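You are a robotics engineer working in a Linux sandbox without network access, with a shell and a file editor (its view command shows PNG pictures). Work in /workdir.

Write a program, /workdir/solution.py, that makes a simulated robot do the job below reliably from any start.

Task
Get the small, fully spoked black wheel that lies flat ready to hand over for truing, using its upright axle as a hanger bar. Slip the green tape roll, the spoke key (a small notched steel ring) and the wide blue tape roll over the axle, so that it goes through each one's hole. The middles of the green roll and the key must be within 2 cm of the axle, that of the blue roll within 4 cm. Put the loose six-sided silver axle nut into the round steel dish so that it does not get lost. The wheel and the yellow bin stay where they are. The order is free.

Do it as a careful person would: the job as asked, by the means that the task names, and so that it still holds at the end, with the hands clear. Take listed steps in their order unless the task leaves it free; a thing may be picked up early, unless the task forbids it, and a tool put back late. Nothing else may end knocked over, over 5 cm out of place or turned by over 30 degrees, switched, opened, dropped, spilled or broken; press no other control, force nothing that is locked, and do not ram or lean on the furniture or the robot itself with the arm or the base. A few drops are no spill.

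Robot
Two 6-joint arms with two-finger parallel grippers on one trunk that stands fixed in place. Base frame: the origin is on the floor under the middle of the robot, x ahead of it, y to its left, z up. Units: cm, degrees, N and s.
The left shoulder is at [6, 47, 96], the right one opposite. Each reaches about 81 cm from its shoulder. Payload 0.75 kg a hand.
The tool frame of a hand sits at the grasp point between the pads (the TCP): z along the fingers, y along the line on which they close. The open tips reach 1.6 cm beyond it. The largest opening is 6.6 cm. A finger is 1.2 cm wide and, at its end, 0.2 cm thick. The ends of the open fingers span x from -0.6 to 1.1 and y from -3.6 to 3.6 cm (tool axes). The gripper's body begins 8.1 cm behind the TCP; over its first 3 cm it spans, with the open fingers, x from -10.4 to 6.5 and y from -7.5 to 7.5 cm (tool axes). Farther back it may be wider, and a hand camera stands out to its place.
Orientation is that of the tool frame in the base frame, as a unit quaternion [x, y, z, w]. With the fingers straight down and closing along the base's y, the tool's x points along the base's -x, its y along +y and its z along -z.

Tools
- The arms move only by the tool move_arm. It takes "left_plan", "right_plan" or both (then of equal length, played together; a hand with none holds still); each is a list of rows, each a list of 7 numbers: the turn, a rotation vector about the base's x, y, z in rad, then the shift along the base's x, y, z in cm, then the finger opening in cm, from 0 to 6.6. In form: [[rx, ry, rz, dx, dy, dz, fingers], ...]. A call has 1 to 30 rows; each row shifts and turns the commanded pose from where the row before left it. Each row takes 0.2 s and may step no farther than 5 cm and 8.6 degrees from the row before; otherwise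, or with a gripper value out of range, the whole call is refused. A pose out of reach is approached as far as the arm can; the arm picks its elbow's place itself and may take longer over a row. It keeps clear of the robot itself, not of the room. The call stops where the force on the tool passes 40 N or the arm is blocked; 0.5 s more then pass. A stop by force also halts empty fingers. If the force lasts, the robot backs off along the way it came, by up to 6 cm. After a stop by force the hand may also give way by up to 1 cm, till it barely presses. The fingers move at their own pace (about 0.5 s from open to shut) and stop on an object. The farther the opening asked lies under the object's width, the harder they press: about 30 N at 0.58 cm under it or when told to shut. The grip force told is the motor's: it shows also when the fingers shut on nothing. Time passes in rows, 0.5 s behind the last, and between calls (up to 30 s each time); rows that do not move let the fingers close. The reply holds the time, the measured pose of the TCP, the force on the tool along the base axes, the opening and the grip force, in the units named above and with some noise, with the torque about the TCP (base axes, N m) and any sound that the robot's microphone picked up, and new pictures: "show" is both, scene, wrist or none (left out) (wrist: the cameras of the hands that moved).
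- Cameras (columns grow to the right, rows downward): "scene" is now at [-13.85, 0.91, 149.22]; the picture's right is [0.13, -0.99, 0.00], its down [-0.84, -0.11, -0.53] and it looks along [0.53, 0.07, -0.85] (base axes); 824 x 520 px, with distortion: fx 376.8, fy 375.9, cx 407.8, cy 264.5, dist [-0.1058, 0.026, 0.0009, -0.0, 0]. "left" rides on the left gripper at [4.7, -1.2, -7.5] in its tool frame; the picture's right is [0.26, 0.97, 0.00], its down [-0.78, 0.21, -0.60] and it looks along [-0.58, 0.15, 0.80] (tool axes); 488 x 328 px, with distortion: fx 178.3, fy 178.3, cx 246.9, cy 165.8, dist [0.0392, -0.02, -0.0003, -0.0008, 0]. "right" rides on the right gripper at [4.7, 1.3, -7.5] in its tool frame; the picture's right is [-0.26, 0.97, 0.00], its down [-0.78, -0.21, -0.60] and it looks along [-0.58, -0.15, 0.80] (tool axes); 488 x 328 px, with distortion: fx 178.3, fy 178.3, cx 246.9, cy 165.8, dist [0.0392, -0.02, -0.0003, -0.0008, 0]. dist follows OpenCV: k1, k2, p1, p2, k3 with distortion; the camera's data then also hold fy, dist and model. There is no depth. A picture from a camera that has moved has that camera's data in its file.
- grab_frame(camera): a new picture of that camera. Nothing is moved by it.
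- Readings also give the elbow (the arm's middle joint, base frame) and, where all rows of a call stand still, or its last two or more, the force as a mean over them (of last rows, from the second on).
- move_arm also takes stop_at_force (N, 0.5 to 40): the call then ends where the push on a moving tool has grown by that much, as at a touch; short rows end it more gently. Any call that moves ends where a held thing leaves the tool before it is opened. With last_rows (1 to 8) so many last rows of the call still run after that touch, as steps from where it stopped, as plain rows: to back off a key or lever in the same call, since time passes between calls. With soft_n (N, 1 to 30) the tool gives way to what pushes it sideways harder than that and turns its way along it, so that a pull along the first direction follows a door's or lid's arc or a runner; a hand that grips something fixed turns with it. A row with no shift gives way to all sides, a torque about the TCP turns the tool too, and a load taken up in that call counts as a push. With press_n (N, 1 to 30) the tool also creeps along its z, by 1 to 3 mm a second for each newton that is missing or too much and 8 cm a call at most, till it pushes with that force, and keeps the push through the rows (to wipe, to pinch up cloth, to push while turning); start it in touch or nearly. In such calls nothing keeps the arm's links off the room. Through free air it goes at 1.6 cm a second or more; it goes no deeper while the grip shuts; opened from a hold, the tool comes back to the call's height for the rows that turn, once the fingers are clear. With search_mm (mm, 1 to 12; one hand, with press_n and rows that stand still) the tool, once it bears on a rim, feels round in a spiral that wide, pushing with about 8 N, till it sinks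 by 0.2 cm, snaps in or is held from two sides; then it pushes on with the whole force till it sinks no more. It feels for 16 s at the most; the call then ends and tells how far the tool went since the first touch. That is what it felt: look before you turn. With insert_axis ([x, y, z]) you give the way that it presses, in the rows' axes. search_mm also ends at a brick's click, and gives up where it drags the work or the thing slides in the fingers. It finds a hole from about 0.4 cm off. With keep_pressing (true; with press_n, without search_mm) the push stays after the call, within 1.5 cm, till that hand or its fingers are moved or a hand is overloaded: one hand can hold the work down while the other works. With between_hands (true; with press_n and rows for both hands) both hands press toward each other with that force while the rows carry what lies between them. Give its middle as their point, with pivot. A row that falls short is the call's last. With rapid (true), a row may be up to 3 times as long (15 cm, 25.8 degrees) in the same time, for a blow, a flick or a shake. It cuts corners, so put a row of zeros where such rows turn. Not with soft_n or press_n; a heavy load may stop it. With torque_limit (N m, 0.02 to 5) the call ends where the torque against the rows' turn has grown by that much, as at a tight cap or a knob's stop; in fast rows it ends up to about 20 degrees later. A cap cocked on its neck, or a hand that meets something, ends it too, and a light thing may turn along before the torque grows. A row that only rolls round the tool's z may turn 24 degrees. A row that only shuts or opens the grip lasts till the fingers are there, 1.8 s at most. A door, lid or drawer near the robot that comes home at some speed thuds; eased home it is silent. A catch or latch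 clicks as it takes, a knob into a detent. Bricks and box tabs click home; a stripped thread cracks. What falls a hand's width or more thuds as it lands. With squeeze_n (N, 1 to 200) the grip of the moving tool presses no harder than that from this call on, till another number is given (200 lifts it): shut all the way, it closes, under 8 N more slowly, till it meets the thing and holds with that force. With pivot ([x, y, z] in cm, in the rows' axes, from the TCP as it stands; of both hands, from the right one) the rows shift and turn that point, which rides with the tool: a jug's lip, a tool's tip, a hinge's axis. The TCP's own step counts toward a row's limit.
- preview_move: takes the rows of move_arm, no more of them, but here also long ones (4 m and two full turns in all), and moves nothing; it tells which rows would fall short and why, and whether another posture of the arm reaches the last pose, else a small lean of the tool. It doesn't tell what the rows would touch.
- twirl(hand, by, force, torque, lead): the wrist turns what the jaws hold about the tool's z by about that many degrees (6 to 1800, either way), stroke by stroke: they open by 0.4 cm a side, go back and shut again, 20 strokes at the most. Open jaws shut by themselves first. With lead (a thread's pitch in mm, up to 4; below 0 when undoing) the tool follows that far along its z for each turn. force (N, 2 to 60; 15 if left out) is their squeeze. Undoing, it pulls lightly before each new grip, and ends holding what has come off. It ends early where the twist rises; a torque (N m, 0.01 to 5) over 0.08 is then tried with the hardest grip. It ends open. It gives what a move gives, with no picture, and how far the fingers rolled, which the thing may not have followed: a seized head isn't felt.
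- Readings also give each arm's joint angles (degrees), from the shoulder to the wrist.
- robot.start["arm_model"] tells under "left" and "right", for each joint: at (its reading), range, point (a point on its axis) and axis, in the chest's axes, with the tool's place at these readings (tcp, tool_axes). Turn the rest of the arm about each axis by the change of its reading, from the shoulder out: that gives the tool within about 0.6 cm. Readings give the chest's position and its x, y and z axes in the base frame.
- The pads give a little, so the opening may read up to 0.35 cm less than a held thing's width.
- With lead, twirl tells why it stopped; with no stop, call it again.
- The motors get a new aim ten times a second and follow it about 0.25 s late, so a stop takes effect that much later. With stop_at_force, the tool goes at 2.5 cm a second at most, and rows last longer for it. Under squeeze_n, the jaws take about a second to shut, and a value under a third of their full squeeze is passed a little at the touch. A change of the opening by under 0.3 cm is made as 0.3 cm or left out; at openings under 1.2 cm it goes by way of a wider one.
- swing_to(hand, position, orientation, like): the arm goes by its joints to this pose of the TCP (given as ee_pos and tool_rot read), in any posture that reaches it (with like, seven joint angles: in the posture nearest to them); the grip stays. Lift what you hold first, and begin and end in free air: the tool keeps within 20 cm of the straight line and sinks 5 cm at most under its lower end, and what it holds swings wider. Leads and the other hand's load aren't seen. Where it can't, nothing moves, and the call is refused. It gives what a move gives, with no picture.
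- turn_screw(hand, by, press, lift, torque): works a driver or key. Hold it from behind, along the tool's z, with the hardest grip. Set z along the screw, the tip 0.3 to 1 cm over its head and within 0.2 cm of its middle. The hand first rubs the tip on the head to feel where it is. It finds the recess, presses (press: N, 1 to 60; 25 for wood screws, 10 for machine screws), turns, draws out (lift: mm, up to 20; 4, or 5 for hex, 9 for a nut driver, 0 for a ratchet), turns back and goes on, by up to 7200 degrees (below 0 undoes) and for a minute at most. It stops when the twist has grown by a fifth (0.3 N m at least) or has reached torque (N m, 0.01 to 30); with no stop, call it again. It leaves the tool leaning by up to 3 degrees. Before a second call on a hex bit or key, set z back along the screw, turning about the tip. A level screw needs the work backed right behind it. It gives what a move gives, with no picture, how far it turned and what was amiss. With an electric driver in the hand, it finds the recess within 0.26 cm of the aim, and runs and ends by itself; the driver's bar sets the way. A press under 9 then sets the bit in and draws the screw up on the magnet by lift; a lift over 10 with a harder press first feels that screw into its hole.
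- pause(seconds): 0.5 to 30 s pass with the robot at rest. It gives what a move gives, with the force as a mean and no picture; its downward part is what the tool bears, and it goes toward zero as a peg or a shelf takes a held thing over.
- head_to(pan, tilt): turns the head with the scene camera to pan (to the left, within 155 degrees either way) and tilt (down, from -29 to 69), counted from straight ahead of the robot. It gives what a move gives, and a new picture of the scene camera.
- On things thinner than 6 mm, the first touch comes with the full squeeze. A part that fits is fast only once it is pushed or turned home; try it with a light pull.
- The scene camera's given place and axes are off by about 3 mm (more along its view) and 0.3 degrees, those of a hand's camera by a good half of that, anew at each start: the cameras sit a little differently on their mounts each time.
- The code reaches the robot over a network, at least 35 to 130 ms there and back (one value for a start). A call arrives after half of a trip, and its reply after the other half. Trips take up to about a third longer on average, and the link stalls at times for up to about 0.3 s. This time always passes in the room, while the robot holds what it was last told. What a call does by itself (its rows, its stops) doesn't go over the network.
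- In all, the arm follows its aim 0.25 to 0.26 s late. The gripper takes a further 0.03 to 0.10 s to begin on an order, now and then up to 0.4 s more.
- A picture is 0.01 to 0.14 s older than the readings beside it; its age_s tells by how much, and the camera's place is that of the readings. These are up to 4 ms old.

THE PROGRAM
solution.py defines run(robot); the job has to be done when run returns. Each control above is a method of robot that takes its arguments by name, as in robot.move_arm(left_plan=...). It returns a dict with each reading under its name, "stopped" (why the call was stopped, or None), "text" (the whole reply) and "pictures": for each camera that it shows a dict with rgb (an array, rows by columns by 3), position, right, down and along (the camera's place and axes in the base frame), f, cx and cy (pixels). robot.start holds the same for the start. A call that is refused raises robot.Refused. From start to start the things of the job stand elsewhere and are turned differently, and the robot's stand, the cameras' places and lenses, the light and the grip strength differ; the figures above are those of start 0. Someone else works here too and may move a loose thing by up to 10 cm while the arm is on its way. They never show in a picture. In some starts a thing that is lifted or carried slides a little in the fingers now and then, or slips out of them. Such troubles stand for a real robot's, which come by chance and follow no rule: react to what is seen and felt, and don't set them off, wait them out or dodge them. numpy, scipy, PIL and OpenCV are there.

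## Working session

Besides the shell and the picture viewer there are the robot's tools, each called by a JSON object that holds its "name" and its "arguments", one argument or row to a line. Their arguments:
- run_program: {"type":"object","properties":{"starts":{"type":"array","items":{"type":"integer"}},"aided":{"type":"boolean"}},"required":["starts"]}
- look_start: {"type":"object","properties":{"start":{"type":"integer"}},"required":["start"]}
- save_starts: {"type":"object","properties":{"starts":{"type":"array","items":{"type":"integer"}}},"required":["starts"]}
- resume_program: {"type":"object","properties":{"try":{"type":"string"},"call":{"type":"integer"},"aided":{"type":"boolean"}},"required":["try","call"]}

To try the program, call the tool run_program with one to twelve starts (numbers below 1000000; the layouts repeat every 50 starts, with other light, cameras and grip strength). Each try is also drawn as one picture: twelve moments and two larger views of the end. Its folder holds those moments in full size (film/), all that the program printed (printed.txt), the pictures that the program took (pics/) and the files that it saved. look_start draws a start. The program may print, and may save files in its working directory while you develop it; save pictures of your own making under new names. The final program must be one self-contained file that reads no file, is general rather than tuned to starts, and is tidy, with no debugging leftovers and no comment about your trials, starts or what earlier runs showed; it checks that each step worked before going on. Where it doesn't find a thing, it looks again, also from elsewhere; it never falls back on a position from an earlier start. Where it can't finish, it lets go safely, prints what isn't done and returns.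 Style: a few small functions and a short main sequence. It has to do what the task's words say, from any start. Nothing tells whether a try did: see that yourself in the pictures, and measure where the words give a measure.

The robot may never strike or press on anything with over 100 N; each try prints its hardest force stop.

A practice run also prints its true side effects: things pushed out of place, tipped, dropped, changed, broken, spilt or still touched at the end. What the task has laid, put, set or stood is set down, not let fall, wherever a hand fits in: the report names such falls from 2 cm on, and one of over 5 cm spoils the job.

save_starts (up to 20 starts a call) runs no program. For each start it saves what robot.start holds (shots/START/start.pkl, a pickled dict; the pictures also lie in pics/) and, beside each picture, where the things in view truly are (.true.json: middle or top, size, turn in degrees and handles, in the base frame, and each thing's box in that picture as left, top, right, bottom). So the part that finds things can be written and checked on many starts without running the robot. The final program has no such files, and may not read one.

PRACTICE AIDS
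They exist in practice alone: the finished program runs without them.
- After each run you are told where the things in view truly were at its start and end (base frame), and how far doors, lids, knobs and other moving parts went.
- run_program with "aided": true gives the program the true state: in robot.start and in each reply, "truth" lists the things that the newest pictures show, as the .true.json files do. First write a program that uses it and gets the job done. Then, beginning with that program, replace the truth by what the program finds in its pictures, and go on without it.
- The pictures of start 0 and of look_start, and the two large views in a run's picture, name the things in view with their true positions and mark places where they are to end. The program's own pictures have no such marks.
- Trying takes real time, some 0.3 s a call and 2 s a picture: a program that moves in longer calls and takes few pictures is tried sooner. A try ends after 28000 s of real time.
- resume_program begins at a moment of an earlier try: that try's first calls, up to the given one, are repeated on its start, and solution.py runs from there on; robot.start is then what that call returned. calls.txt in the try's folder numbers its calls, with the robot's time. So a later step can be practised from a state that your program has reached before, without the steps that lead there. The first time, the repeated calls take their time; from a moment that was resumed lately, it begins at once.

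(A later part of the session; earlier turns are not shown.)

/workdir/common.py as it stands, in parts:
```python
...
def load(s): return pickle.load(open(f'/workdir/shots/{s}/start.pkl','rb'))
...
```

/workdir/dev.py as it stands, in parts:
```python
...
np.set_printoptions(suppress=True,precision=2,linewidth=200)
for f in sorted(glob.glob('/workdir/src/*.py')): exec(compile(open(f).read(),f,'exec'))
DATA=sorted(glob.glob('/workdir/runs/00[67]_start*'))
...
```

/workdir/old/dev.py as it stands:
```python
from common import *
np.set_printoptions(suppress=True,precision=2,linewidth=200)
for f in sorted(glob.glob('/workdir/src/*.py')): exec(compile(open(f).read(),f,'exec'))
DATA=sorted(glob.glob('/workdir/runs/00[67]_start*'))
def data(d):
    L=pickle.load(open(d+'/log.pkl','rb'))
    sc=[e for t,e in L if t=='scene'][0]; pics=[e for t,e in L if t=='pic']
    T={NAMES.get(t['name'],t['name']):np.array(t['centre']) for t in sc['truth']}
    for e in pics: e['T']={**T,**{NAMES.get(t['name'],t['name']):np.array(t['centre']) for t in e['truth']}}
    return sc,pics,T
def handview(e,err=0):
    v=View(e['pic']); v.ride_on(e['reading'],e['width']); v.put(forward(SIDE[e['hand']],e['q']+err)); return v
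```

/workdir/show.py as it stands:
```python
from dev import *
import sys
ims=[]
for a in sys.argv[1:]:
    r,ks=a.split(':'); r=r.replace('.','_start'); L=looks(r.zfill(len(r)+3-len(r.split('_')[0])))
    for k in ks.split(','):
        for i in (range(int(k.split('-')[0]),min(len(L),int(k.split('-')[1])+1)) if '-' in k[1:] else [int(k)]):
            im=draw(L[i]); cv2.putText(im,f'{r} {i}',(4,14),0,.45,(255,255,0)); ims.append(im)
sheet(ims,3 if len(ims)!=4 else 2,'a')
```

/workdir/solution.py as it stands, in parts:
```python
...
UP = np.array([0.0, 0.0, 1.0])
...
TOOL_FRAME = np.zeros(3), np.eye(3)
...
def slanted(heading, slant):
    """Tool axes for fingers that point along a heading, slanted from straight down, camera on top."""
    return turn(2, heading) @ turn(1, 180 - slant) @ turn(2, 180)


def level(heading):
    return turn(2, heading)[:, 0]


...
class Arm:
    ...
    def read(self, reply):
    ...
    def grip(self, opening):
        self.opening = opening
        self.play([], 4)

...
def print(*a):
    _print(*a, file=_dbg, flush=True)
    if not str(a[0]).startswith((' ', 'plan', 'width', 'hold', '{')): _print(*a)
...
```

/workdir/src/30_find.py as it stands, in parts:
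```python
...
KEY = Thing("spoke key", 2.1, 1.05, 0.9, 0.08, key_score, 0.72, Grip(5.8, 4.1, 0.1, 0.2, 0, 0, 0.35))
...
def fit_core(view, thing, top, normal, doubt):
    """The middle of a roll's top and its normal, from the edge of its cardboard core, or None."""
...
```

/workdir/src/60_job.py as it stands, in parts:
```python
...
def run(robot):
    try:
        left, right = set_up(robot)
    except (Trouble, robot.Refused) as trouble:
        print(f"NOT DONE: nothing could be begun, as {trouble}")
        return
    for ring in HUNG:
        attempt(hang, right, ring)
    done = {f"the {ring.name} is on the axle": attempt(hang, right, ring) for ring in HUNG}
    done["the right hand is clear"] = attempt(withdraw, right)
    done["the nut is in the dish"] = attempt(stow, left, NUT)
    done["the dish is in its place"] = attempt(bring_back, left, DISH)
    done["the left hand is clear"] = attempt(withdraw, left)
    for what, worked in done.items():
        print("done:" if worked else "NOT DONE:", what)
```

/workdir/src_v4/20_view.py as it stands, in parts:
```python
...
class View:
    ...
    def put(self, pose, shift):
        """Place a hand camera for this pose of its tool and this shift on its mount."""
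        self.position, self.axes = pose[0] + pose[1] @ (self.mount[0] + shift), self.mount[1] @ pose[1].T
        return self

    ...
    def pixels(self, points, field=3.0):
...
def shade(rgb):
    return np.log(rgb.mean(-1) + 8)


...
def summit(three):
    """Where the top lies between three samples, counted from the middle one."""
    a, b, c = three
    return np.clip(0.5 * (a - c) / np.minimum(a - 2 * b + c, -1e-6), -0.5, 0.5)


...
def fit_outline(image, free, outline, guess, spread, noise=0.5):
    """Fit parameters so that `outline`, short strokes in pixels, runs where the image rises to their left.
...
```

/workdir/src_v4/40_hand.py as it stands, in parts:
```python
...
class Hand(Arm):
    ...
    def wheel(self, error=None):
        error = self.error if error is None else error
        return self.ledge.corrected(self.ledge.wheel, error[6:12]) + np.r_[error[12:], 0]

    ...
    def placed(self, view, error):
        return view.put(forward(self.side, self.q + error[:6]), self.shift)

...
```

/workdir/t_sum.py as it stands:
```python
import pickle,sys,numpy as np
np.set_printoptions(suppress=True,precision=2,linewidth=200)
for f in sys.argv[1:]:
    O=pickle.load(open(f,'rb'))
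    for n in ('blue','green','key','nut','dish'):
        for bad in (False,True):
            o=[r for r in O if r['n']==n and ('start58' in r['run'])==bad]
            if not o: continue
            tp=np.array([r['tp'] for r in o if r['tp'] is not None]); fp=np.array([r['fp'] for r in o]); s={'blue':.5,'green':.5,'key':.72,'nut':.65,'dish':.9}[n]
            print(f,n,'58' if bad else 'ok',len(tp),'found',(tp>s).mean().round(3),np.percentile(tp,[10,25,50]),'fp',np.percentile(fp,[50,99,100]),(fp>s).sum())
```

View /workdir/v/a.png

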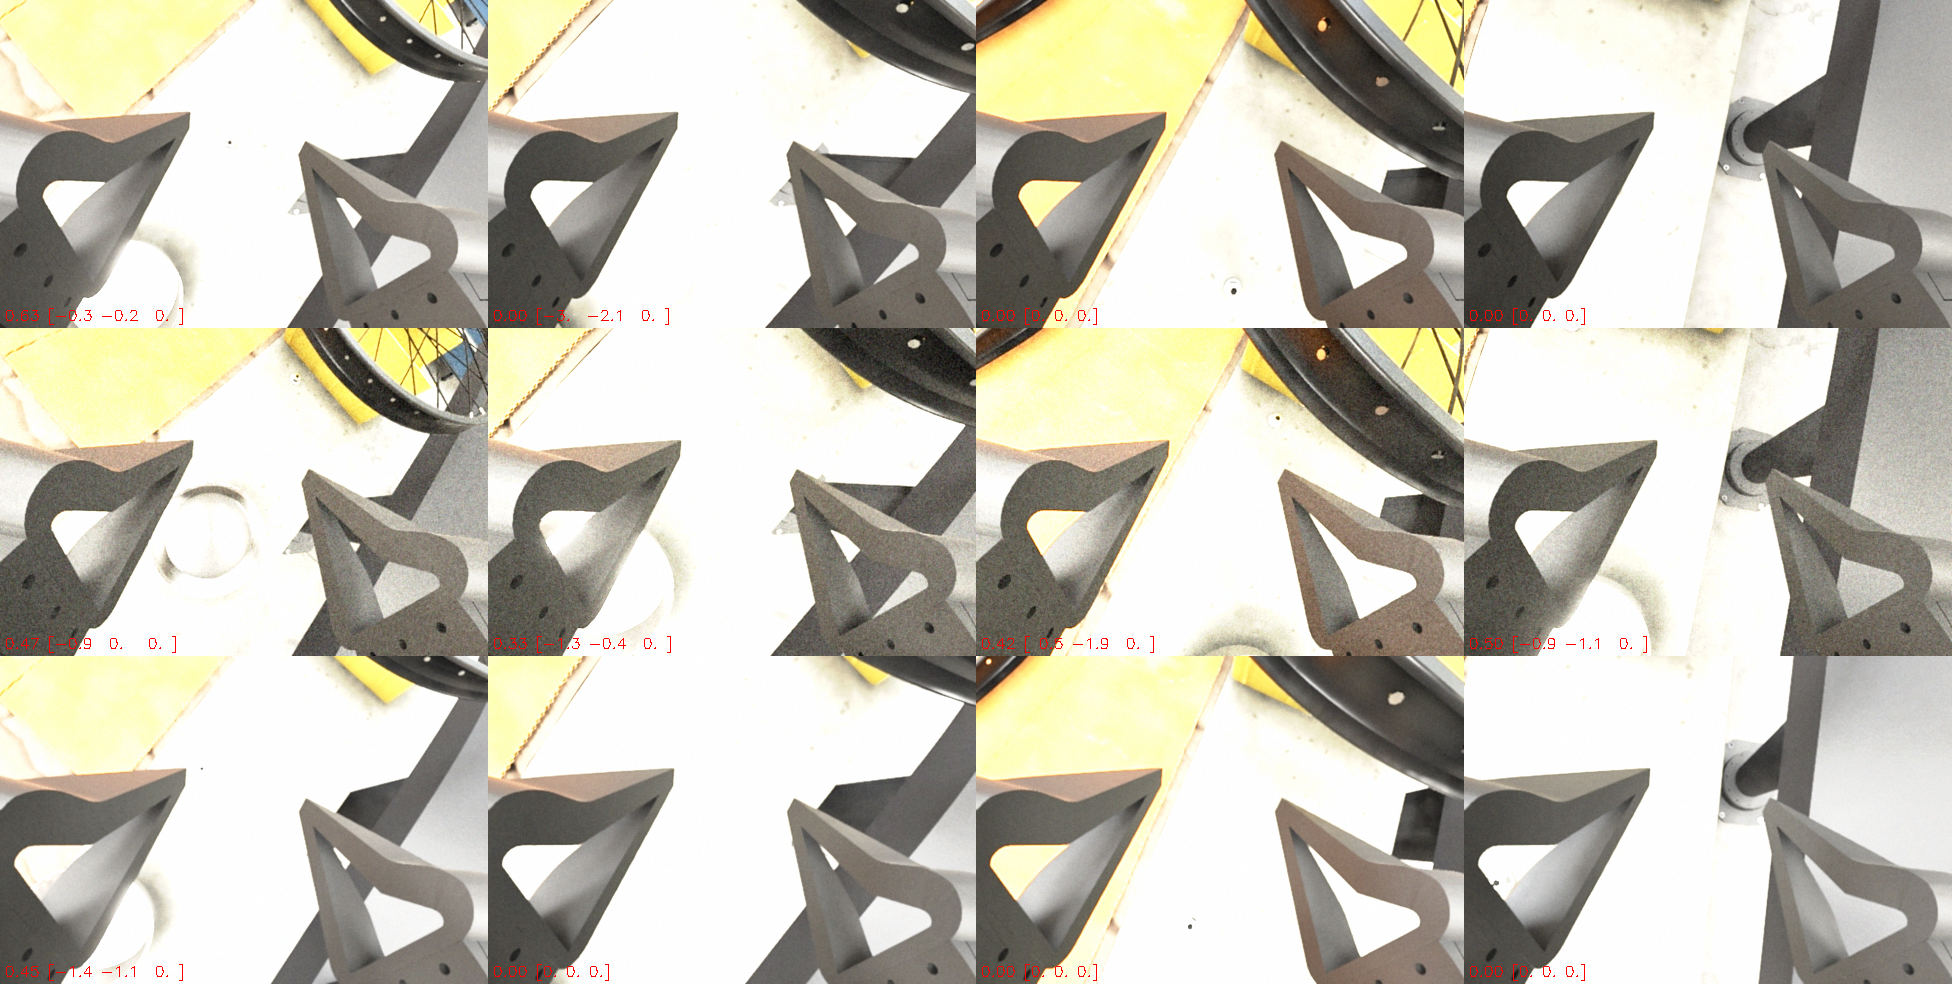

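```bash
cd /workdir; awk 'length>120{print FILENAME":"FNR": "$0}' src/*.py
```

```text
src/20_view.py:104:     behind, ahead = (cv2.remap(image, lines + np.float32(d * across[:, None]), None, cv2.INTER_CUBIC) for d in (-0.8, 0.8))
src/30_find.py:17:     """A ring of the tape's colour, with none of it in the hole. Glare pales the colour, and plain white tells nothing."""
src/30_find.py:78:     return points[i, j] + thing.cell * np.array([summit(score[i - 1:i + 2, j]), summit(score[i, j - 1:j + 2]), 0]), score[i, j]
src/40_hand.py:72:         self.spread = self.spread + np.diag(self.DRIFT ** 2 + np.r_[0.005 * (self.q - self.looked_at), np.zeros(8)] ** 2)
src/40_hand.py:83:         shift, spread, hits = fit_outline(view.rgb.mean(-1) / 100, view.free, lambda x: view.put(TOOL_FRAME, x).pixels(strokes),
src/40_hand.py:108:         error, spread, hits = fit_outline(shade(view.rgb), view.free, lambda e: self.placed(view, e).pixels(self.wheel(e) + strokes),
src/50_room.py:7:     cuts = [a + t * (np.array(b) - a) for a, b in zip(np.array(sections), sections[1:]) for t in np.linspace(0, 1, counts[2])]
src/60_job.py:50:     axes = Rot.from_rotvec(-np.sign(aside) * grip.lean * level(heading), degrees=True).as_matrix() @ slanted(heading, slant)
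src/60_job.py:132:     found = (top, UP) if thing == KEY else fit_core(view, thing, top, axes @ hand.held.normal, [0.3, 0.3, 0.3, 0.08, 0.08])
```

```bash
cd /workdir; python3 - <<'E'
def sub(f,*pairs):
    p='/workdir/src/'+f; s=open(p).read()
    for a,b in pairs:
        assert s.count(a)==1,(f,a)
        s=s.replace(a,b)
    open(p,'w').write(s)
sub('20_view.py',("""    behind, ahead = (cv2.remap(image, lines + np.float32(d * across[:, None]), None, cv2.INTER_CUBIC) for d in (-0.8, 0.8))
""","""    step = np.float32(0.8 * across[:, None])
    behind, ahead = (cv2.remap(image, at, None, cv2.INTER_CUBIC) for at in (lines - step, lines + step))
"""))
sub('30_find.py',("Glare pales the colour, and plain white tells nothing.","Glare pales the colour; white tells nothing."),
("""    return points[i, j] + thing.cell * np.array([summit(score[i - 1:i + 2, j]), summit(score[i, j - 1:j + 2]), 0]), score[i, j]
""","""    fraction = np.array([summit(score[i - 1:i + 2, j]), summit(score[i, j - 1:j + 2]), 0])
    return points[i, j] + thing.cell * fraction, score[i, j]
"""))
sub('40_hand.py',("""        self.spread = self.spread + np.diag(self.DRIFT ** 2 + np.r_[0.005 * (self.q - self.looked_at), np.zeros(8)] ** 2)
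        self.looked_at = self.q
""","""        moved, self.looked_at = np.r_[self.q - self.looked_at, np.zeros(8)], self.q
        self.spread = self.spread + np.diag(self.DRIFT ** 2 + (0.005 * moved) ** 2)
"""),
("""        shift, spread, hits = fit_outline(view.rgb.mean(-1) / 100, view.free, lambda x: view.put(TOOL_FRAME, x).pixels(strokes),
                                          self.shift, self.shift_spread)
""","""
        def outline(shift):
            return view.put(TOOL_FRAME, shift).pixels(strokes)
        shift, spread, hits = fit_outline(view.rgb.mean(-1) / 100, view.free, outline, self.shift, self.shift_spread)
"""),
("""        error, spread, hits = fit_outline(shade(view.rgb), view.free, lambda e: self.placed(view, e).pixels(self.wheel(e) + strokes),
                                          self.error, self.spread, 0.7)
""","""
        def outline(error):
            return self.placed(view, error).pixels(self.wheel(error) + strokes)
        error, spread, hits = fit_outline(shade(view.rgb), view.free, outline, self.error, self.spread, 0.7)
"""))
sub('50_room.py',("""    cuts = [a + t * (np.array(b) - a) for a, b in zip(np.array(sections), sections[1:]) for t in np.linspace(0, 1, counts[2])]
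""","""    cuts = [cut for a, b in zip(sections, sections[1:]) for cut in np.linspace(a, b, counts[2])]
"""))
sub('60_job.py',("""    axes = Rot.from_rotvec(-np.sign(aside) * grip.lean * level(heading), degrees=True).as_matrix() @ slanted(heading, slant)
""","""    lean = Rot.from_rotvec(-np.sign(aside) * grip.lean * level(heading), degrees=True)
    axes = lean.as_matrix() @ slanted(heading, slant)
"""),
("""    found = (top, UP) if thing == KEY else fit_core(view, thing, top, axes @ hand.held.normal, [0.3, 0.3, 0.3, 0.08, 0.08])
""","""    doubt = [0.3, 0.3, 0.3, 0.08, 0.08]
    found = (top, UP) if thing == KEY else fit_core(view, thing, top, axes @ hand.held.normal, doubt)
"""),
('''f"the {ring.name} is on the axle": attempt''','''f"hanging the {ring.name} on the axle": attempt'''),
('done["the right hand is clear"]','done["clearing the right hand"]'),
('done["the nut is in the dish"]','done["putting the nut into the dish"]'),
('done["the dish is in its place"]','done["leaving the dish in its place"]'),
('done["the left hand is clear"]','done["clearing the left hand"]'),
('''    for what, worked in done.items():
        print("done:" if worked else "NOT DONE:", what)
''','''    undone = [what for what, worked in done.items() if not worked]
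    print("NOT DONE: " + ", ".join(undone) if undone else "done")
'''))
E
awk 'length>120{print FILENAME":"FNR": "$0}' src/*.py; ./build.sh; python3 -m pyflakes solution.py 2>&1 | head
```

```text
1148 solution.py
python3.13: No module named pyflakes
```

{"name": "run_program", "arguments": {
  "starts": [68,69,70,71,72,73,75,77,78,79,81,82],
  "aided": true
}}

```text
start 68: the program ran to its end; ended at 235 s after 143 calls; force stops 0; side effects: none; picture: runs/035_start68/film.png
truly, at the start (base frame, cm): front axle nut middle [47.0, 16.3, 78.4], turned 112.0 degrees; steel parts dish middle [37.4, 45.9, 80.1], turned -106.0 degrees; insulating tape middle [43.2, -36.3, 78.9], turned -109.0 degrees; small laced wheel middle [45.0, 0.0, 92.8], turned -90.0 degrees; spoke key middle [46.4, -24.0, 78.4], turned 114.0 degrees; masking tape middle [45.0, -48.9, 79.2], turned -90.0 degrees; parts bin middle [45.0, 0.0, 84.2], turned -90.0 degrees
truly, at the end (base frame, cm): front axle nut middle [38.1, 44.5, 79.8], turned 143.0 degrees; steel parts dish middle [37.4, 45.9, 80.1], turned -106.0 degrees; insulating tape middle [45.4, 0.0, 97.8], turned -92.0 degrees; small laced wheel middle [45.0, 0.0, 92.8], turned -90.0 degrees; spoke key middle [45.6, 0.1, 99.2], turned 118.0 degrees; masking tape middle [44.9, 0.0, 96.9], turned -58.0 degrees; reflector bag middle [63.3, -36.4, 81.1], turned -90.0 degrees; spanner middle [43.0, -65.0, 78.4], turned -8.0 degrees
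done

start 69: the program ran to its end; ended at 233 s after 139 calls; force stops 0; side effects: none; picture: runs/035_start69/film.png
truly, at the start (base frame, cm): front axle nut middle [42.4, 19.2, 78.4], turned 88.0 degrees; steel parts dish middle [47.8, 34.1, 80.1], turned -23.0 degrees; insulating tape middle [40.9, -39.7, 78.9], turned 80.0 degrees; small laced wheel middle [45.0, -5.0, 92.8], turned -90.0 degrees; spoke key middle [52.8, -46.7, 78.4], turned -2.0 degrees; masking tape middle [45.0, -56.3, 79.2], turned -90.0 degrees; parts bin middle [45.0, -5.0, 84.2], turned -90.0 degrees
truly, at the end (base frame, cm): front axle nut middle [48.7, 32.7, 79.8], turned 119.0 degrees; steel parts dish middle [47.8, 34.1, 80.1], turned -23.0 degrees; insulating tape middle [45.0, -4.4, 97.8], turned 97.0 degrees; small laced wheel middle [45.0, -5.0, 92.8], turned -90.0 degrees; spoke key middle [45.0, -4.4, 99.3], turned 25.0 degrees; masking tape middle [45.1, -4.0, 97.0], turned -44.0 degrees; reflector bag middle [63.3, -41.4, 81.1], turned -90.0 degrees; spanner middle [43.0, -70.0, 78.4], turned -8.0 degrees
again: the steel dish is not where it was
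done

start 70: the program ran to its end; ended at 230 s after 137 calls; force stops 0; side effects: none; picture: runs/035_start70/film.png
truly, at the start (base frame, cm): steel parts dish middle [42.0, 41.6, 80.1], turned -113.0 degrees; insulating tape middle [42.7, -39.7, 78.9], turned 101.0 degrees; small laced wheel middle [50.0, 0.0, 92.8], turned -90.0 degrees; spoke key middle [58.0, -41.2, 78.4], turned -74.0 degrees; masking tape middle [50.0, -50.9, 79.2], turned -90.0 degrees; parts bin middle [50.0, 0.0, 84.2], turned -90.0 degrees
truly, at the end (base frame, cm): front axle nut middle [43.0, 40.2, 79.8], turned -149.0 degrees; steel parts dish middle [42.0, 41.6, 80.1], turned -113.0 degrees; insulating tape middle [49.7, -0.3, 97.8], turned 123.0 degrees; small laced wheel middle [50.0, 0.0, 92.8], turned -90.0 degrees; spoke key middle [49.5, -0.4, 99.2], turned -66.0 degrees; masking tape middle [50.1, 0.2, 96.9], turned -52.0 degrees; reflector bag middle [68.3, -36.4, 81.1], turned -90.0 degrees; spanner middle [48.0, -65.0, 78.4], turned -8.0 degrees
done

start 71: the program ran to its end; ended at 230 s after 140 calls; force stops 0; side effects: none; picture: runs/035_start71/film.png
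truly, at the start (base frame, cm): front axle nut middle [58.7, 34.5, 78.4], turned 124.0 degrees; steel parts dish middle [50.2, 54.0, 80.1], turned 129.0 degrees; insulating tape middle [38.5, -29.9, 78.9], turned -70.0 degrees; small laced wheel middle [50.0, -5.0, 92.8], turned -90.0 degrees; spoke key middle [47.6, -19.0, 78.4], turned -119.0 degrees; masking tape middle [53.0, -36.9, 79.2], turned -26.0 degrees; parts bin middle [50.0, -5.0, 84.2], turned -90.0 degrees
truly, at the end (base frame, cm): front axle nut middle [50.7, 52.6, 79.8], turned 94.0 degrees; steel parts dish middle [50.2, 54.0, 80.1], turned 129.0 degrees; insulating tape middle [50.0, -4.6, 97.8], turned -68.0 degrees; small laced wheel middle [50.0, -5.0, 92.8], turned -90.0 degrees; spoke key middle [50.1, -4.4, 99.3], turned -118.0 degrees; masking tape middle [50.2, -4.7, 96.9], turned -19.0 degrees; reflector bag middle [68.3, -41.4, 81.1], turned -90.0 degrees; spanner middle [48.0, -70.0, 78.4], turned -8.0 degrees
done

start 72: the program ran to its end; ended at 231 s after 139 calls; force stops 0; side effects: none; picture: runs/035_start72/film.png
truly, at the start (base frame, cm): front axle nut middle [48.6, 30.3, 78.4], turned -6.0 degrees; steel parts dish middle [44.1, 51.1, 80.1], turned 143.0 degrees; insulating tape middle [38.1, -26.0, 78.9], turned -154.0 degrees; small laced wheel middle [50.0, 0.0, 92.8], turned -90.0 degrees; spoke key middle [47.2, -14.5, 78.4], turned -11.0 degrees; masking tape middle [46.0, -41.2, 79.2], turned 49.0 degrees; parts bin middle [50.0, 0.0, 84.2], turned -90.0 degrees
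truly, at the end (base frame, cm): front axle nut middle [45.0, 49.9, 79.8], turned 63.0 degrees; steel parts dish middle [44.1, 51.1, 80.1], turned 143.0 degrees; insulating tape middle [50.2, -0.4, 97.8], turned -154.0 degrees; small laced wheel middle [50.0, 0.0, 92.8], turned -90.0 degrees; spoke key middle [50.4, -0.5, 99.3], turned -20.0 degrees; masking tape middle [50.0, -0.1, 96.9], turned 51.0 degrees; reflector bag middle [68.3, -36.4, 81.1], turned -90.0 degrees; spanner middle [48.0, -65.0, 78.4], turned -8.0 degrees
done

start 73: the program ran to its end; ended at 216 s after 134 calls; force stops 0; side effects: none; picture: runs/035_start73/film.png
truly, at the start (base frame, cm): front axle nut middle [41.7, 34.5, 78.4], turned -11.0 degrees; steel parts dish middle [33.4, 48.6, 80.1], turned 35.0 degrees; insulating tape middle [44.4, -28.2, 78.9], turned 52.0 degrees; small laced wheel middle [40.0, 0.0, 92.8], turned -90.0 degrees; spoke key middle [32.4, -16.3, 78.4], turned -160.0 degrees; masking tape middle [41.8, -44.5, 79.2], turned -45.0 degrees; parts bin middle [40.0, 0.0, 84.2], turned -90.0 degrees
truly, at the end (base frame, cm): front axle nut middle [34.3, 47.1, 79.8], turned -1.0 degrees; steel parts dish middle [33.4, 48.6, 80.1], turned 35.0 degrees; insulating tape middle [40.2, 0.0, 97.9], turned 62.0 degrees; small laced wheel middle [40.0, 0.0, 92.8], turned -90.0 degrees; spoke key middle [40.6, 0.2, 99.2], turned -158.0 degrees; masking tape middle [40.1, 0.0, 96.9], turned -31.0 degrees; reflector bag middle [58.3, -36.4, 81.1], turned -90.0 degrees; spanner middle [38.0, -65.0, 78.4], turned -8.0 degrees
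done

start 75: the program ran to its end; ended at 275 s after 168 calls; force stops 0; side effects: none; picture: runs/035_start75/film.png
truly, at the start (base frame, cm): front axle nut middle [51.7, 43.4, 78.4], turned -128.0 degrees; steel parts dish middle [38.0, 43.3, 80.1], turned -94.0 degrees; insulating tape middle [36.1, -28.3, 78.9], turned -9.0 degrees; small laced wheel middle [45.0, -10.0, 92.8], turned -90.0 degrees; spoke key middle [45.6, -29.4, 78.4], turned -92.0 degrees; masking tape middle [41.1, -54.4, 79.2], turned -131.0 degrees; parts bin middle [45.0, -10.0, 84.2], turned -90.0 degrees
truly, at the end (base frame, cm): front axle nut middle [38.8, 42.0, 79.8], turned -124.0 degrees; steel parts dish middle [38.0, 43.3, 80.1], turned -94.0 degrees; insulating tape middle [45.2, -9.8, 97.8], turned -28.0 degrees; small laced wheel middle [45.0, -10.0, 92.8], turned -90.0 degrees; spoke key middle [45.4, -9.6, 99.2], turned -105.0 degrees; masking tape middle [44.8, -9.6, 96.9], turned -114.0 degrees; reflector bag middle [63.3, -46.4, 81.1], turned -90.0 degrees; spanner middle [43.0, -75.0, 78.4], turned -8.0 degrees
again: right arm stopped: stopped in row 7 (right hand): the held thing left the tool; the commanded pose is now the measured one
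done

start 77: the program ran to its end; ended at 228 s after 140 calls; force stops 0; side effects: none; picture: runs/035_start77/film.png
truly, at the start (base frame, cm): front axle nut middle [52.4, 28.3, 78.4], turned 107.0 degrees; steel parts dish middle [37.7, 39.2, 80.1], turned -84.0 degrees; insulating tape middle [41.3, -24.9, 78.9], turned 85.0 degrees; small laced wheel middle [45.0, -10.0, 92.8], turned -90.0 degrees; spoke key middle [47.5, -34.6, 78.4], turned -122.0 degrees; masking tape middle [41.1, -47.2, 79.2], turned -75.0 degrees; parts bin middle [45.0, -10.0, 84.2], turned -90.0 degrees
truly, at the end (base frame, cm): front axle nut middle [38.5, 37.5, 79.8], turned 118.0 degrees; steel parts dish middle [37.7, 39.2, 80.1], turned -84.0 degrees; insulating tape middle [44.8, -10.2, 97.8], turned 98.0 degrees; small laced wheel middle [45.0, -10.0, 92.8], turned -90.0 degrees; spoke key middle [44.4, -10.3, 99.2], turned -106.0 degrees; masking tape middle [44.7, -9.9, 96.9], turned -58.0 degrees; reflector bag middle [63.3, -46.4, 81.1], turned -90.0 degrees; spanner middle [43.0, -75.0, 78.4], turned -8.0 degrees
done

start 78: the program ran to its end; ended at 239 s after 140 calls; force stops 0; side effects: none; picture: runs/035_start78/film.png
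truly, at the start (base frame, cm): front axle nut middle [50.1, 5.5, 78.4], turned 75.0 degrees; steel parts dish middle [41.3, 37.6, 80.1], turned -54.0 degrees; insulating tape middle [34.1, -50.8, 78.9], turned -114.0 degrees; small laced wheel middle [45.0, -10.0, 92.8], turned -90.0 degrees; spoke key middle [51.2, -37.7, 78.4], turned 107.0 degrees; masking tape middle [47.6, -55.6, 79.2], turned 84.0 degrees; parts bin middle [45.0, -10.0, 84.2], turned -90.0 degrees
truly, at the end (base frame, cm): front axle nut middle [42.1, 36.1, 79.8], turned 99.0 degrees; steel parts dish middle [41.3, 37.6, 80.1], turned -54.0 degrees; insulating tape middle [44.9, -10.3, 97.9], turned -84.0 degrees; small laced wheel middle [45.0, -10.0, 92.8], turned -90.0 degrees; spoke key middle [44.7, -10.6, 99.2], turned 119.0 degrees; masking tape middle [44.6, -9.9, 96.9], turned 95.0 degrees; reflector bag middle [63.2, -46.4, 81.1], turned -90.0 degrees; spanner middle [43.0, -75.0, 78.4], turned -8.0 degrees
again: the green tape roll is not where it was
done

start 79: the program ran to its end; ended at 229 s after 138 calls; force stops 0; side effects: none; picture: runs/035_start79/film.png
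truly, at the start (base frame, cm): front axle nut middle [53.7, 39.7, 78.4], turned 39.0 degrees; steel parts dish middle [51.5, 58.1, 80.1], turned -48.0 degrees; insulating tape middle [40.5, -22.2, 78.9], turned -51.0 degrees; small laced wheel middle [45.0, -5.0, 92.8], turned -90.0 degrees; spoke key middle [53.4, -22.2, 78.4], turned -34.0 degrees; masking tape middle [46.4, -49.1, 79.2], turned -97.0 degrees; parts bin middle [45.0, -5.0, 84.2], turned -90.0 degrees
truly, at the end (base frame, cm): front axle nut middle [52.2, 56.4, 79.8], turned 23.0 degrees; steel parts dish middle [51.5, 58.1, 80.1], turned -47.0 degrees; insulating tape middle [45.2, -5.4, 97.8], turned -38.0 degrees; small laced wheel middle [45.0, -5.0, 92.8], turned -90.0 degrees; spoke key middle [45.3, -5.6, 99.3], turned -24.0 degrees; masking tape middle [45.0, -5.0, 96.9], turned -83.0 degrees; reflector bag middle [63.3, -41.4, 81.1], turned -90.0 degrees; spanner middle [43.0, -70.0, 78.4], turned -8.0 degrees
done

start 81: the program ran to its end; ended at 230 s after 141 calls; force stops 0; side effects: none; picture: runs/035_start81/film.png
truly, at the start (base frame, cm): front axle nut middle [54.7, 28.6, 78.4], turned -131.0 degrees; steel parts dish middle [43.9, 58.1, 80.1], turned -25.0 degrees; insulating tape middle [34.1, -21.1, 78.9], turned 94.0 degrees; small laced wheel middle [45.0, -5.0, 92.8], turned -90.0 degrees; spoke key middle [54.9, -24.8, 78.4], turned 27.0 degrees; masking tape middle [38.0, -34.9, 79.2], turned 174.0 degrees; parts bin middle [45.0, -5.0, 84.2], turned -90.0 degrees
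truly, at the end (base frame, cm): front axle nut middle [44.4, 56.6, 79.8], turned -118.0 degrees; steel parts dish middle [43.9, 58.1, 80.1], turned -25.0 degrees; insulating tape middle [44.8, -5.4, 97.7], turned 107.0 degrees; small laced wheel middle [45.0, -5.0, 92.8], turned -90.0 degrees; spoke key middle [44.7, -5.5, 99.2], turned 40.0 degrees; masking tape middle [44.9, -4.9, 96.9], turned -173.0 degrees; reflector bag middle [63.3, -41.4, 81.1], turned -90.0 degrees; spanner middle [43.0, -70.0, 78.4], turned -8.0 degrees
done

start 82: the program ran to its end; ended at 215 s after 132 calls; force stops 0; side effects: none; picture: runs/035_start82/film.png
truly, at the start (base frame, cm): front axle nut middle [60.7, 32.9, 78.4], turned -117.0 degrees; steel parts dish middle [46.4, 41.9, 80.1], turned 165.0 degrees; insulating tape middle [39.4, -32.6, 78.9], turned -126.0 degrees; small laced wheel middle [50.0, -5.0, 92.8], turned -90.0 degrees; spoke key middle [41.8, -43.4, 78.4], turned -59.0 degrees; masking tape middle [50.0, -54.8, 79.2], turned -90.0 degrees; parts bin middle [50.0, -5.0, 84.2], turned -90.0 degrees
truly, at the end (base frame, cm): front axle nut middle [47.5, 40.3, 79.8], turned -148.0 degrees; steel parts dish middle [46.4, 41.9, 80.1], turned 165.0 degrees; insulating tape middle [50.0, -4.6, 97.8], turned -155.0 degrees; small laced wheel middle [50.0, -5.0, 92.8], turned -90.0 degrees; spoke key middle [50.0, -4.4, 99.3], turned -48.0 degrees; masking tape middle [49.8, -5.0, 96.9], turned -62.0 degrees; reflector bag middle [68.3, -41.4, 81.1], turned -90.0 degrees; spanner middle [48.0, -70.0, 78.4], turned -8.0 degrees
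done
```

```bash
cd /workdir; grep -B9 -A9 'again' runs/035_start69/dbg.txt | cut -c1-190; echo; grep -B3 -A5 'again' runs/035_start75/dbg.txt | cut -c1-200
```

```text
       true W [45. -5.] {'nut': ([-2.6, 24.2, 78.4], 0, 88.0), 'dish': ([2.8, 39.1, 80.1], 0, -23.0)}
       sees {'nut': [-2.6, 23.9, 78.9]}
  look 37 l t=198 tcp-W [-2.72 24.37 79.82] w 3.39 F 14 matched 1 rim False
       true W [45. -5.] {'nut': ([-2.6, 24.2, 78.4], 0, 88.0), 'dish': ([2.8, 39.1, 80.1], 0, -23.0)}
       sees {'nut': [-2.6, 23.9, 78.9]}
width 1.21 [-0.03  0.    0.06]
  look 38 l t=208 tcp-W [ 3.63 33.23 90.54] w 1.21 F 15 matched 1 rim False
       true W [45. -5.] {'nut': ([3.9, 33.2, 89.4], 2, 118.0), 'dish': ([2.8, 39.1, 80.1], 0, -23.0)}
       sees {}
again: the steel dish is not where it was
  look 39 l t=212 tcp-W [-2.62 38.69 96.78] w 1.21 F 15 matched 1 rim False
       true W [45. -5.] {'nut': ([-2.3, 38.4, 95.8], 17, 118.0), 'dish': ([2.8, 39.1, 80.1], 0, -23.0)}
       sees {'dish': [2.6, 38.7, 82.2]}
  look 40 l t=216 tcp-W [ 3.08 37.54 90.48] w 1.21 F 8 matched 1 rim False
       true W [45. -5.] {'nut': ([3.3, 37.5, 89.4], 2, 118.0), 'dish': ([2.8, 39.1, 80.1], 0, -23.0)}
       sees {'dish': [2.8, 39.0, 82.2]}
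hold at rest [ 0.02 -0.   -0.2 ]
  look 41 l t=229 tcp-W [ 3.65 37.83 86.7 ] w 6.59 F 8 matched 1 rim False
       true W [45. -5.] {'nut': ([3.7, 37.7, 79.8], 0, 119.0), 'dish': ([2.8, 39.1, 80.1], 0, -23.0)}

       sees {'key': [0.4, -19.3, 78.9], 'green': [-9.0, -18.1, 79.9]}
width 5.98 [ 0.12 -0.01  0.04]
  !! call 59 stopped in row 7 (right hand): the held thing left the tool; the commanded pose is now the measured one | ['heard: thud']
again: right arm stopped: stopped in row 7 (right hand): the held thing left the tool; the commanded pose is now the measured one
hold at rest [-0.14  0.07 -8.34]
  look 15 r t=105 tcp-W [ -2.23 -37.06  97.33] w 6.59 F 14 matched 1 rim False
       true W [ 45. -10.] {'green': ([-13.9, -23.6, 78.9], 0, -3.0), 'key': ([0.6, -19.4, 78.4], 0, -92.0), 'blue': ([-0.4, 0.4, 96.9], 1, -114.0)}
       sees {'key': [0.3, -19.4, 78.9]}
  look 16 r t=111 tcp-W [ -3.63 -11.08 105.23] w 6.59 F 15 matched 1 rim True
```

```bash
cd /workdir; grep -A2 'look.* l ' runs/035_start69/dbg.txt | grep -v 'true' | head -14 | cut -c1-150; python3 show.py 35.69:31-33,38
```

```text
  look 31 l t=173 tcp-W [-1.35 38.81 97.19] w 6.59 F 7 matched 1 rim False
       sees {'nut': [-2.4, 24.5, 78.9], 'dish': [2.8, 39.4, 82.2]}
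  look 32 l t=179 tcp-W [ -4.32  11.19 104.88] w 6.59 F 16 matched 1 rim True
       sees {}
  look 33 l t=184 tcp-W [-5.87 26.78 89.88] w 6.59 F 8 matched 1 rim False
       sees {'nut': [-2.6, 24.0, 78.9]}
--
  look 34 l t=189 tcp-W [-2.78 25.42 86.03] w 6.59 F 7 matched 1 rim False
       sees {'nut': [-2.6, 24.0, 78.9], 'dish': [3.2, 34.2, 82.2]}
  look 35 l t=192 tcp-W [-2.92 25.49 81.33] w 3.39 F 7 matched 1 rim False
       sees {'nut': [-2.6, 23.9, 78.9]}
  look 36 l t=195 tcp-W [-2.9  25.43 79.83] w 3.39 F 6 matched 1 rim False
       sees {'nut': [-2.6, 23.9, 78.9]}
  look 37 l t=198 tcp-W [-2.72 24.37 79.82] w 3.39 F 14 matched 1 rim False
```

View /workdir/v/a.png

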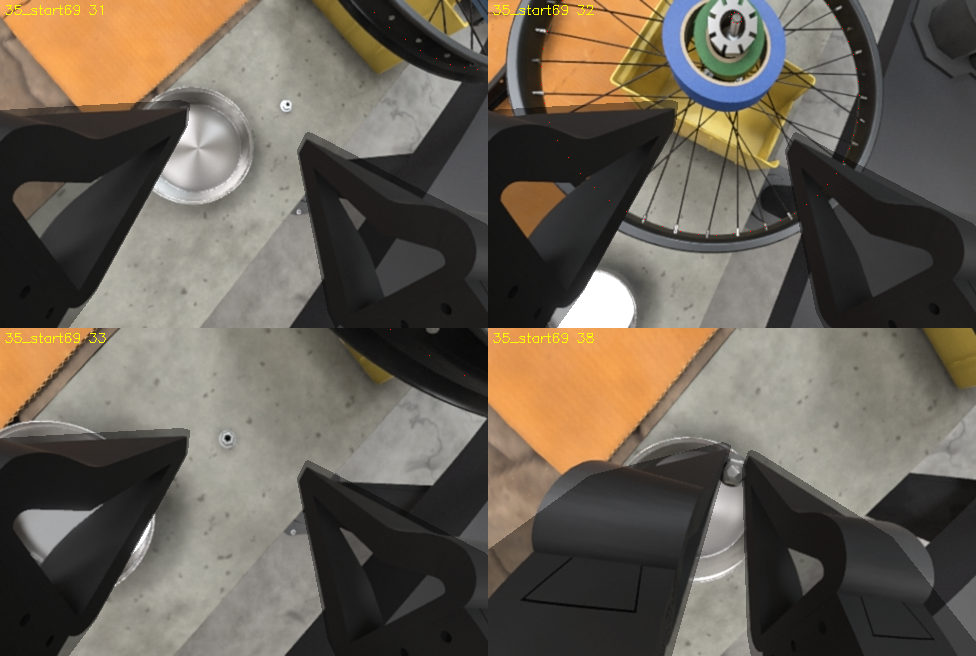

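```bash
cd /workdir; sed -i 's/L\[:130\]/L[:200]/' t_stat.py; (ONLY='nut' python3 t_stat.py s4.pkl '035_*' '033_*' '024_start5[0-7]' '023_*' &); ONLY='dish' python3 t_stat.py s5.pkl '035_*' '033_*' '024_start5[0-7]' '023_*'; sleep 25; python3 t_sum.py s4.pkl s5.pkl; python3 - <<'E'
import pickle
for f,t in (('s4.pkl',.55),('s5.pkl',.75)):
    for r in pickle.load(open(f,'rb')):
        if r['fp']>t: print(r['run'],r['i'],r['n'],r['tp'] and round(r['tp'],2),round(r['fp'],2),r['fpat'],r['c'],r['tcp'],r['held'])
E
python3 show.py 35.69:34
```

```text
s4.pkl nut ok 367 found 0.733 [-0.    0.2   1.37] fp [0.24 0.63 1.1 ] 4
s5.pkl dish ok 404 found 0.436 [0.   0.   0.63] fp [0.56 1.03 1.08] 33
023_start24 49 nut -0.0 1.1 [-4.7 22.7 78.9] [-2.8 24.5 80. ] [ 3.3 29.6 81.4] steel dish
023_start34 32 nut 2.04 0.55 [11.9 36.4 78.9] [-0.9 20.3 78.4] [-5.9 26.9 90.3] None
023_start36 61 nut -0.0 1.0 [ 0.1 22.8 78.9] [ 1.2 25.7 80.2] [ 3.4 33.  81.5] steel dish
023_start37 31 nut 1.92 0.61 [-3.  21.9 78.9] [-3.8 34.7 78.4] [ -3.9  11.1 104.4] None
024_start54 31 nut 0.02 0.58 [-2.6 21.6 78.9] [ 3.8 25.1 78.4] [ -4.4  10.9 104.9] None
033_start224 33 nut -0.0 0.61 [-9.2 20.  78.9] [ 5.7 12.5 78.4] [ -3.5  11.5 105. ] None
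033_start64 31 nut -0.0 0.66 [ 5.1 14.7 78.9] [ 9.9 34.4 78.4] [ -3.7  11.5 104.6] None
033_start64 32 nut 1.71 0.58 [12.1 36.1 78.9] [ 9.9 34.4 78.4] [-6.  26.9 90. ] None
035_start69 33 nut 2.04 0.99 [12.1 36.1 78.9] [-2.6 24.2 78.4] [-5.9 26.8 89.9] None
035_start78 34 nut -0.0 0.56 [11.9 36.3 78.9] [ 5.1 15.5 78.4] [-5.8 27.1 90.1] None
023_start24 30 dish 1.21 0.8 [-4.4 27.4 82.2] [-2.2 26.2 80.1] [-2.5 37.9 96.1] None
023_start24 31 dish 0.81 0.91 [ 9.7 12.  82.2] [-2.2 26.2 80.1] [ -3.6  12.  105.1] None
023_start24 50 dish 1.21 0.84 [-4.8 27.4 82.2] [-2.6 26.2 80.1] [-4.1 37.8 96.8] None
023_start31 32 dish 0.0 0.96 [ 9.9 12.3 82.2] [-1.1 63.1 80.1] [ -3.5  11.9 105. ] None
023_start31 34 dish 1.23 0.79 [-2.5 61.  82.2] [-1.1 63.1 80.1] [ 6.6 46.7 93.1] None
023_start32 31 dish -0.0 0.92 [10.3 12.2 82.2] [-3.6 46.9 80.1] [ -3.6  11.2 104.4] None
023_start32 34 dish 1.01 0.78 [-1.9 44.2 82.2] [-3.6 46.9 80.1] [10.2 38.  85.8] None
023_start33 37 dish 0.0 0.8 [-0.4 16.3 82.2] [ 8.2 59.4 80.1] [ -3.6  11.5 105.1] None
023_start33 39 dish 1.43 0.84 [10.4 57.6 82.2] [ 8.2 59.4 80.1] [ 6.5 46.8 92.6] None
023_start34 31 dish 0.81 0.98 [ 9.8 12.  82.2] [ 2.5 43.  80.1] [ -3.4  12.4 105. ] None
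023_start35 31 dish 1.49 1.08 [10.2 12.1 82.2] [-5.8 33.8 80.1] [ -3.9  11.7 104.8] None
023_start36 43 dish 0.92 1.05 [ 9.8 12.2 82.2] [-0.2 26.7 80.1] [ -3.8  11.5 104.9] None
023_start36 51 dish 0.69 0.83 [ 1.  32.6 82.2] [ 4.5 32.  80.1] [-6.1 24.5 85.9] None
023_start36 62 dish 1.26 0.77 [-2.5 27.7 82.2] [-0.1 26.9 80.1] [-4.1 37.8 97. ] None
023_start37 30 dish 1.31 0.77 [-6.  49.6 82.2] [-5.3 52.4 80.1] [-2.1 38.5 97.5] None
023_start37 31 dish 0.0 0.94 [11.  11.6 82.2] [-5.3 52.4 80.1] [ -3.9  11.1 104.4] None
023_start38 36 dish 1.17 0.77 [-1.5 41.  82.2] [-1.6 43.6 80.1] [-2.9 37.5 96.3] None
023_start38 37 dish 1.02 0.93 [10.  12.1 82.2] [-1.6 43.6 80.1] [ -3.6  11.7 104.5] None
023_start38 39 dish 1.12 0.77 [-0.  41.  82.2] [-1.6 43.6 80.1] [-4.7 26.6 86.1] None
023_start60 31 dish 0.0 0.9 [10.7 11.7 82.2] [ 5.5 67.  80.1] [ -3.6  11.6 104.4] None
023_start60 33 dish 1.18 1.03 [ 4.1 64.9 82.2] [ 5.5 67.  80.1] [ 6.7 46.9 92.9] None
023_start61 37 dish 0.0 0.85 [10.1 12.2 82.2] [ 1.9 65.1 80.1] [ -3.8  10.9 104.3] None
023_start61 39 dish 1.34 0.85 [ 4.1 63.8 82.2] [ 1.9 65.1 80.1] [ 6.5 46.6 92.9] None
023_start80 34 dish 0.0 0.86 [-0.2 16.6 82.2] [-4.2 64.9 80.1] [ -3.9  11.2 105. ] None
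023_start80 36 dish 1.03 0.86 [-2.5 61.4 82.2] [-4.2 64.9 80.1] [ 6.7 46.9 92.5] None
024_start50 38 dish 1.04 0.78 [-0.7 15.8 82.2] [ 0.9 40.3 80.1] [ -3.6  12.  105.3] None
024_start51 30 dish 0.99 1.03 [-5.  51.6 82.2] [-7.8 51.9 80.1] [-0.8 38.2 97.8] None
024_start51 31 dish 0.0 0.84 [10.4 12.  82.2] [-7.8 51.9 80.1] [ -4.1  11.6 105.1] None
024_start52 31 dish 0.0 0.83 [10.4 11.5 82.2] [-5.3 46.  80.1] [ -3.3  11.9 105.2] None
024_start53 31 dish 0.0 0.99 [10.6 12.2 82.2] [-5.9 46.5 80.1] [ -4.4  11.1 104.3] None
024_start54 30 dish 1.39 0.98 [ 0.7 51.8 82.2] [-1.4 53.3 80.1] [-1.6 38.1 97.2] None
024_start54 31 dish -0.0 0.93 [10.4 12.2 82.2] [-1.4 53.3 80.1] [ -4.4  10.9 104.9] None
024_start55 37 dish 0.78 0.97 [10.  12.3 82.2] [-4.9 44.2 80.1] [ -3.5  11.7 104.8] None
024_start55 38 dish 0.81 0.85 [-2.8 41.2 82.2] [-4.9 44.2 80.1] [-6.  26.9 90.2] None
024_start56 31 dish 0.0 1.0 [10.2 12.  82.2] [-5.2 62.4 80.1] [ -3.9  11.5 104.6] None
024_start56 34 dish 1.36 0.79 [-3.5 60.4 82.2] [-5.2 62.4 80.1] [ 9.  52.  85.8] None
024_start57 31 dish 0.0 0.83 [-0.5 16.2 82.2] [-1.3 68.7 80.1] [ -3.7  11.6 104.8] None
024_start57 33 dish 0.86 0.83 [-0.9 64.6 82.2] [-1.3 68.7 80.1] [ 6.6 46.8 92.7] None
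024_start57 35 dish 1.4 0.87 [ 0.3 66.1 82.2] [-1.3 68.7 80.1] [-5.2 53.5 92.8] None
033_start175 30 dish 1.14 0.99 [-3.9 53.  82.2] [-7.  53.3 80.1] [-1.9 37.5 97. ] None
033_start175 31 dish 0.0 1.03 [10.7 12.4 82.2] [-7.  53.3 80.1] [ -4.7  11.1 104.8] None
033_start175 33 dish 1.06 0.79 [-5.5 50.5 82.2] [-7.  53.3 80.1] [ 6.5 47.1 92.8] None
033_start224 32 dish 1.24 0.78 [-3.8 29.  82.2] [-2.2 26.2 80.1] [-1.8 37.6 96.5] None
033_start224 33 dish 0.74 0.76 [10.4 11.4 82.2] [-2.2 26.2 80.1] [ -3.5  11.5 105. ] None
033_start224 44 dish 1.23 0.76 [-15.   14.8  82.2] [-7.7 37.7 80.1] [-7.5 36.1 90.7] axle nut
033_start253 33 dish 0.0 0.92 [10.4 11.7 82.2] [-5.9 46.5 80.1] [ -3.7  11.  104.5] None
033_start55 31 dish 0.77 0.97 [10.  12.1 82.2] [-4.9 44.2 80.1] [ -3.8  11.8 104.9] None
033_start55 32 dish 0.79 0.87 [-2.8 41.  82.2] [-4.9 44.2 80.1] [-6.1 27.  89.9] None
033_start63 33 dish 0.0 0.94 [10.2 12.1 82.2] [-5.4 60.3 80.1] [ -3.8  11.4 104.7] None
033_start63 35 dish 1.16 0.85 [-4.5 57.1 82.2] [-5.4 60.3 80.1] [ 6.3 46.9 92.8] None
033_start64 30 dish 1.21 0.77 [-8.1 50.2 82.2] [-7.6 53.3 80.1] [-2.2 37.9 96.8] None
033_start64 31 dish 0.0 0.82 [10.7 11.2 82.2] [-7.6 53.3 80.1] [ -3.7  11.5 104.6] None
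033_start76 32 dish 0.0 0.95 [10.1 12.1 82.2] [-1.9 62.5 80.1] [ -4.1  11.  104.9] None
033_start76 34 dish 1.21 0.77 [ 0.8 62.  82.2] [-1.9 62.5 80.1] [ 6.6 47.  92.8] None
035_start68 31 dish 0.0 0.96 [10.2 12.2 82.2] [-7.6 45.9 80.1] [ -3.9  11.1 104.7] None
035_start69 32 dish 0.88 0.83 [10.4 12.2 82.2] [ 2.8 39.1 80.1] [ -4.3  11.2 104.9] None
035_start69 34 dish 0.86 0.9 [ 3.2 34.2 82.2] [ 2.8 39.1 80.1] [-2.8 25.4 86. ] None
035_start69 40 dish 1.32 0.77 [ 4.4 41.2 82.2] [ 2.8 39.1 80.1] [ 3.1 37.5 90.5] axle nut
035_start70 32 dish 1.0 0.87 [10.4 12.1 82.2] [-8.  41.6 80.1] [ -4.3  11.3 104.7] None
035_start70 33 dish 1.14 0.88 [-5.5 39.8 82.2] [-8.  41.6 80.1] [-5.9 27.  90.1] None
035_start71 30 dish 1.14 1.01 [ 0.7 55.  82.2] [ 0.2 59.  80.1] [-2.3 38.3 96.4] None
035_start71 31 dish 0.0 0.91 [10.5 12.1 82.2] [ 0.2 59.  80.1] [ -3.8  11.4 104.4] None
035_start72 31 dish 0.0 0.81 [10.5 11.7 82.2] [-5.9 51.1 80.1] [ -3.3  11.6 104.7] None
035_start73 30 dish 1.24 0.75 [-7.1 45.7 82.2] [-6.6 48.6 80.1] [-2.6 38.5 96.6] None
035_start73 31 dish 0.0 0.99 [10.1 12.3 82.2] [-6.6 48.6 80.1] [ -4.1  11.  104.9] None
035_start73 33 dish 1.44 0.88 [-6.6 44.  82.2] [-6.6 48.6 80.1] [ 1.7 34.6 86. ] None
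035_start75 38 dish 1.28 0.86 [-4.8 52.  82.2] [-7.  53.3 80.1] [-2.  38.1 97.2] None
035_start75 39 dish 0.0 0.99 [ 9.9 12.2 82.2] [-7.  53.3 80.1] [ -3.7  11.5 105.2] None
035_start77 31 dish 0.0 1.0 [10.  12.  82.2] [-7.3 49.2 80.1] [ -3.8  12.  105. ] None
035_start77 33 dish 1.24 0.78 [-6.  47.  82.2] [-7.3 49.2 80.1] [ 6.4 47.2 93. ] None
035_start78 32 dish 1.35 0.91 [-3.4 44.5 82.2] [-3.7 47.6 80.1] [-2.9 37.1 95.7] None
035_start78 33 dish 0.0 1.07 [ 9.9 12.  82.2] [-3.7 47.6 80.1] [ -3.6  12.1 104.8] None
035_start79 31 dish 0.0 0.83 [-0.4 16.8 82.2] [ 6.5 63.1 80.1] [ -3.7  11.1 104.7] None
035_start79 33 dish 1.15 0.75 [ 8.9 61.9 82.2] [ 6.5 63.1 80.1] [ 6.8 46.8 92.8] None
035_start81 31 dish 0.0 0.94 [ 9.5 12.1 82.2] [-1.1 63.1 80.1] [ -3.5  11.8 105. ] None
035_start81 33 dish 1.24 0.77 [ 1.3 62.4 82.2] [-1.1 63.1 80.1] [ 6.8 46.7 92.9] None
035_start82 31 dish 0.0 1.0 [10.  12.1 82.2] [-3.6 46.9 80.1] [ -3.5  11.4 104.5] None
```

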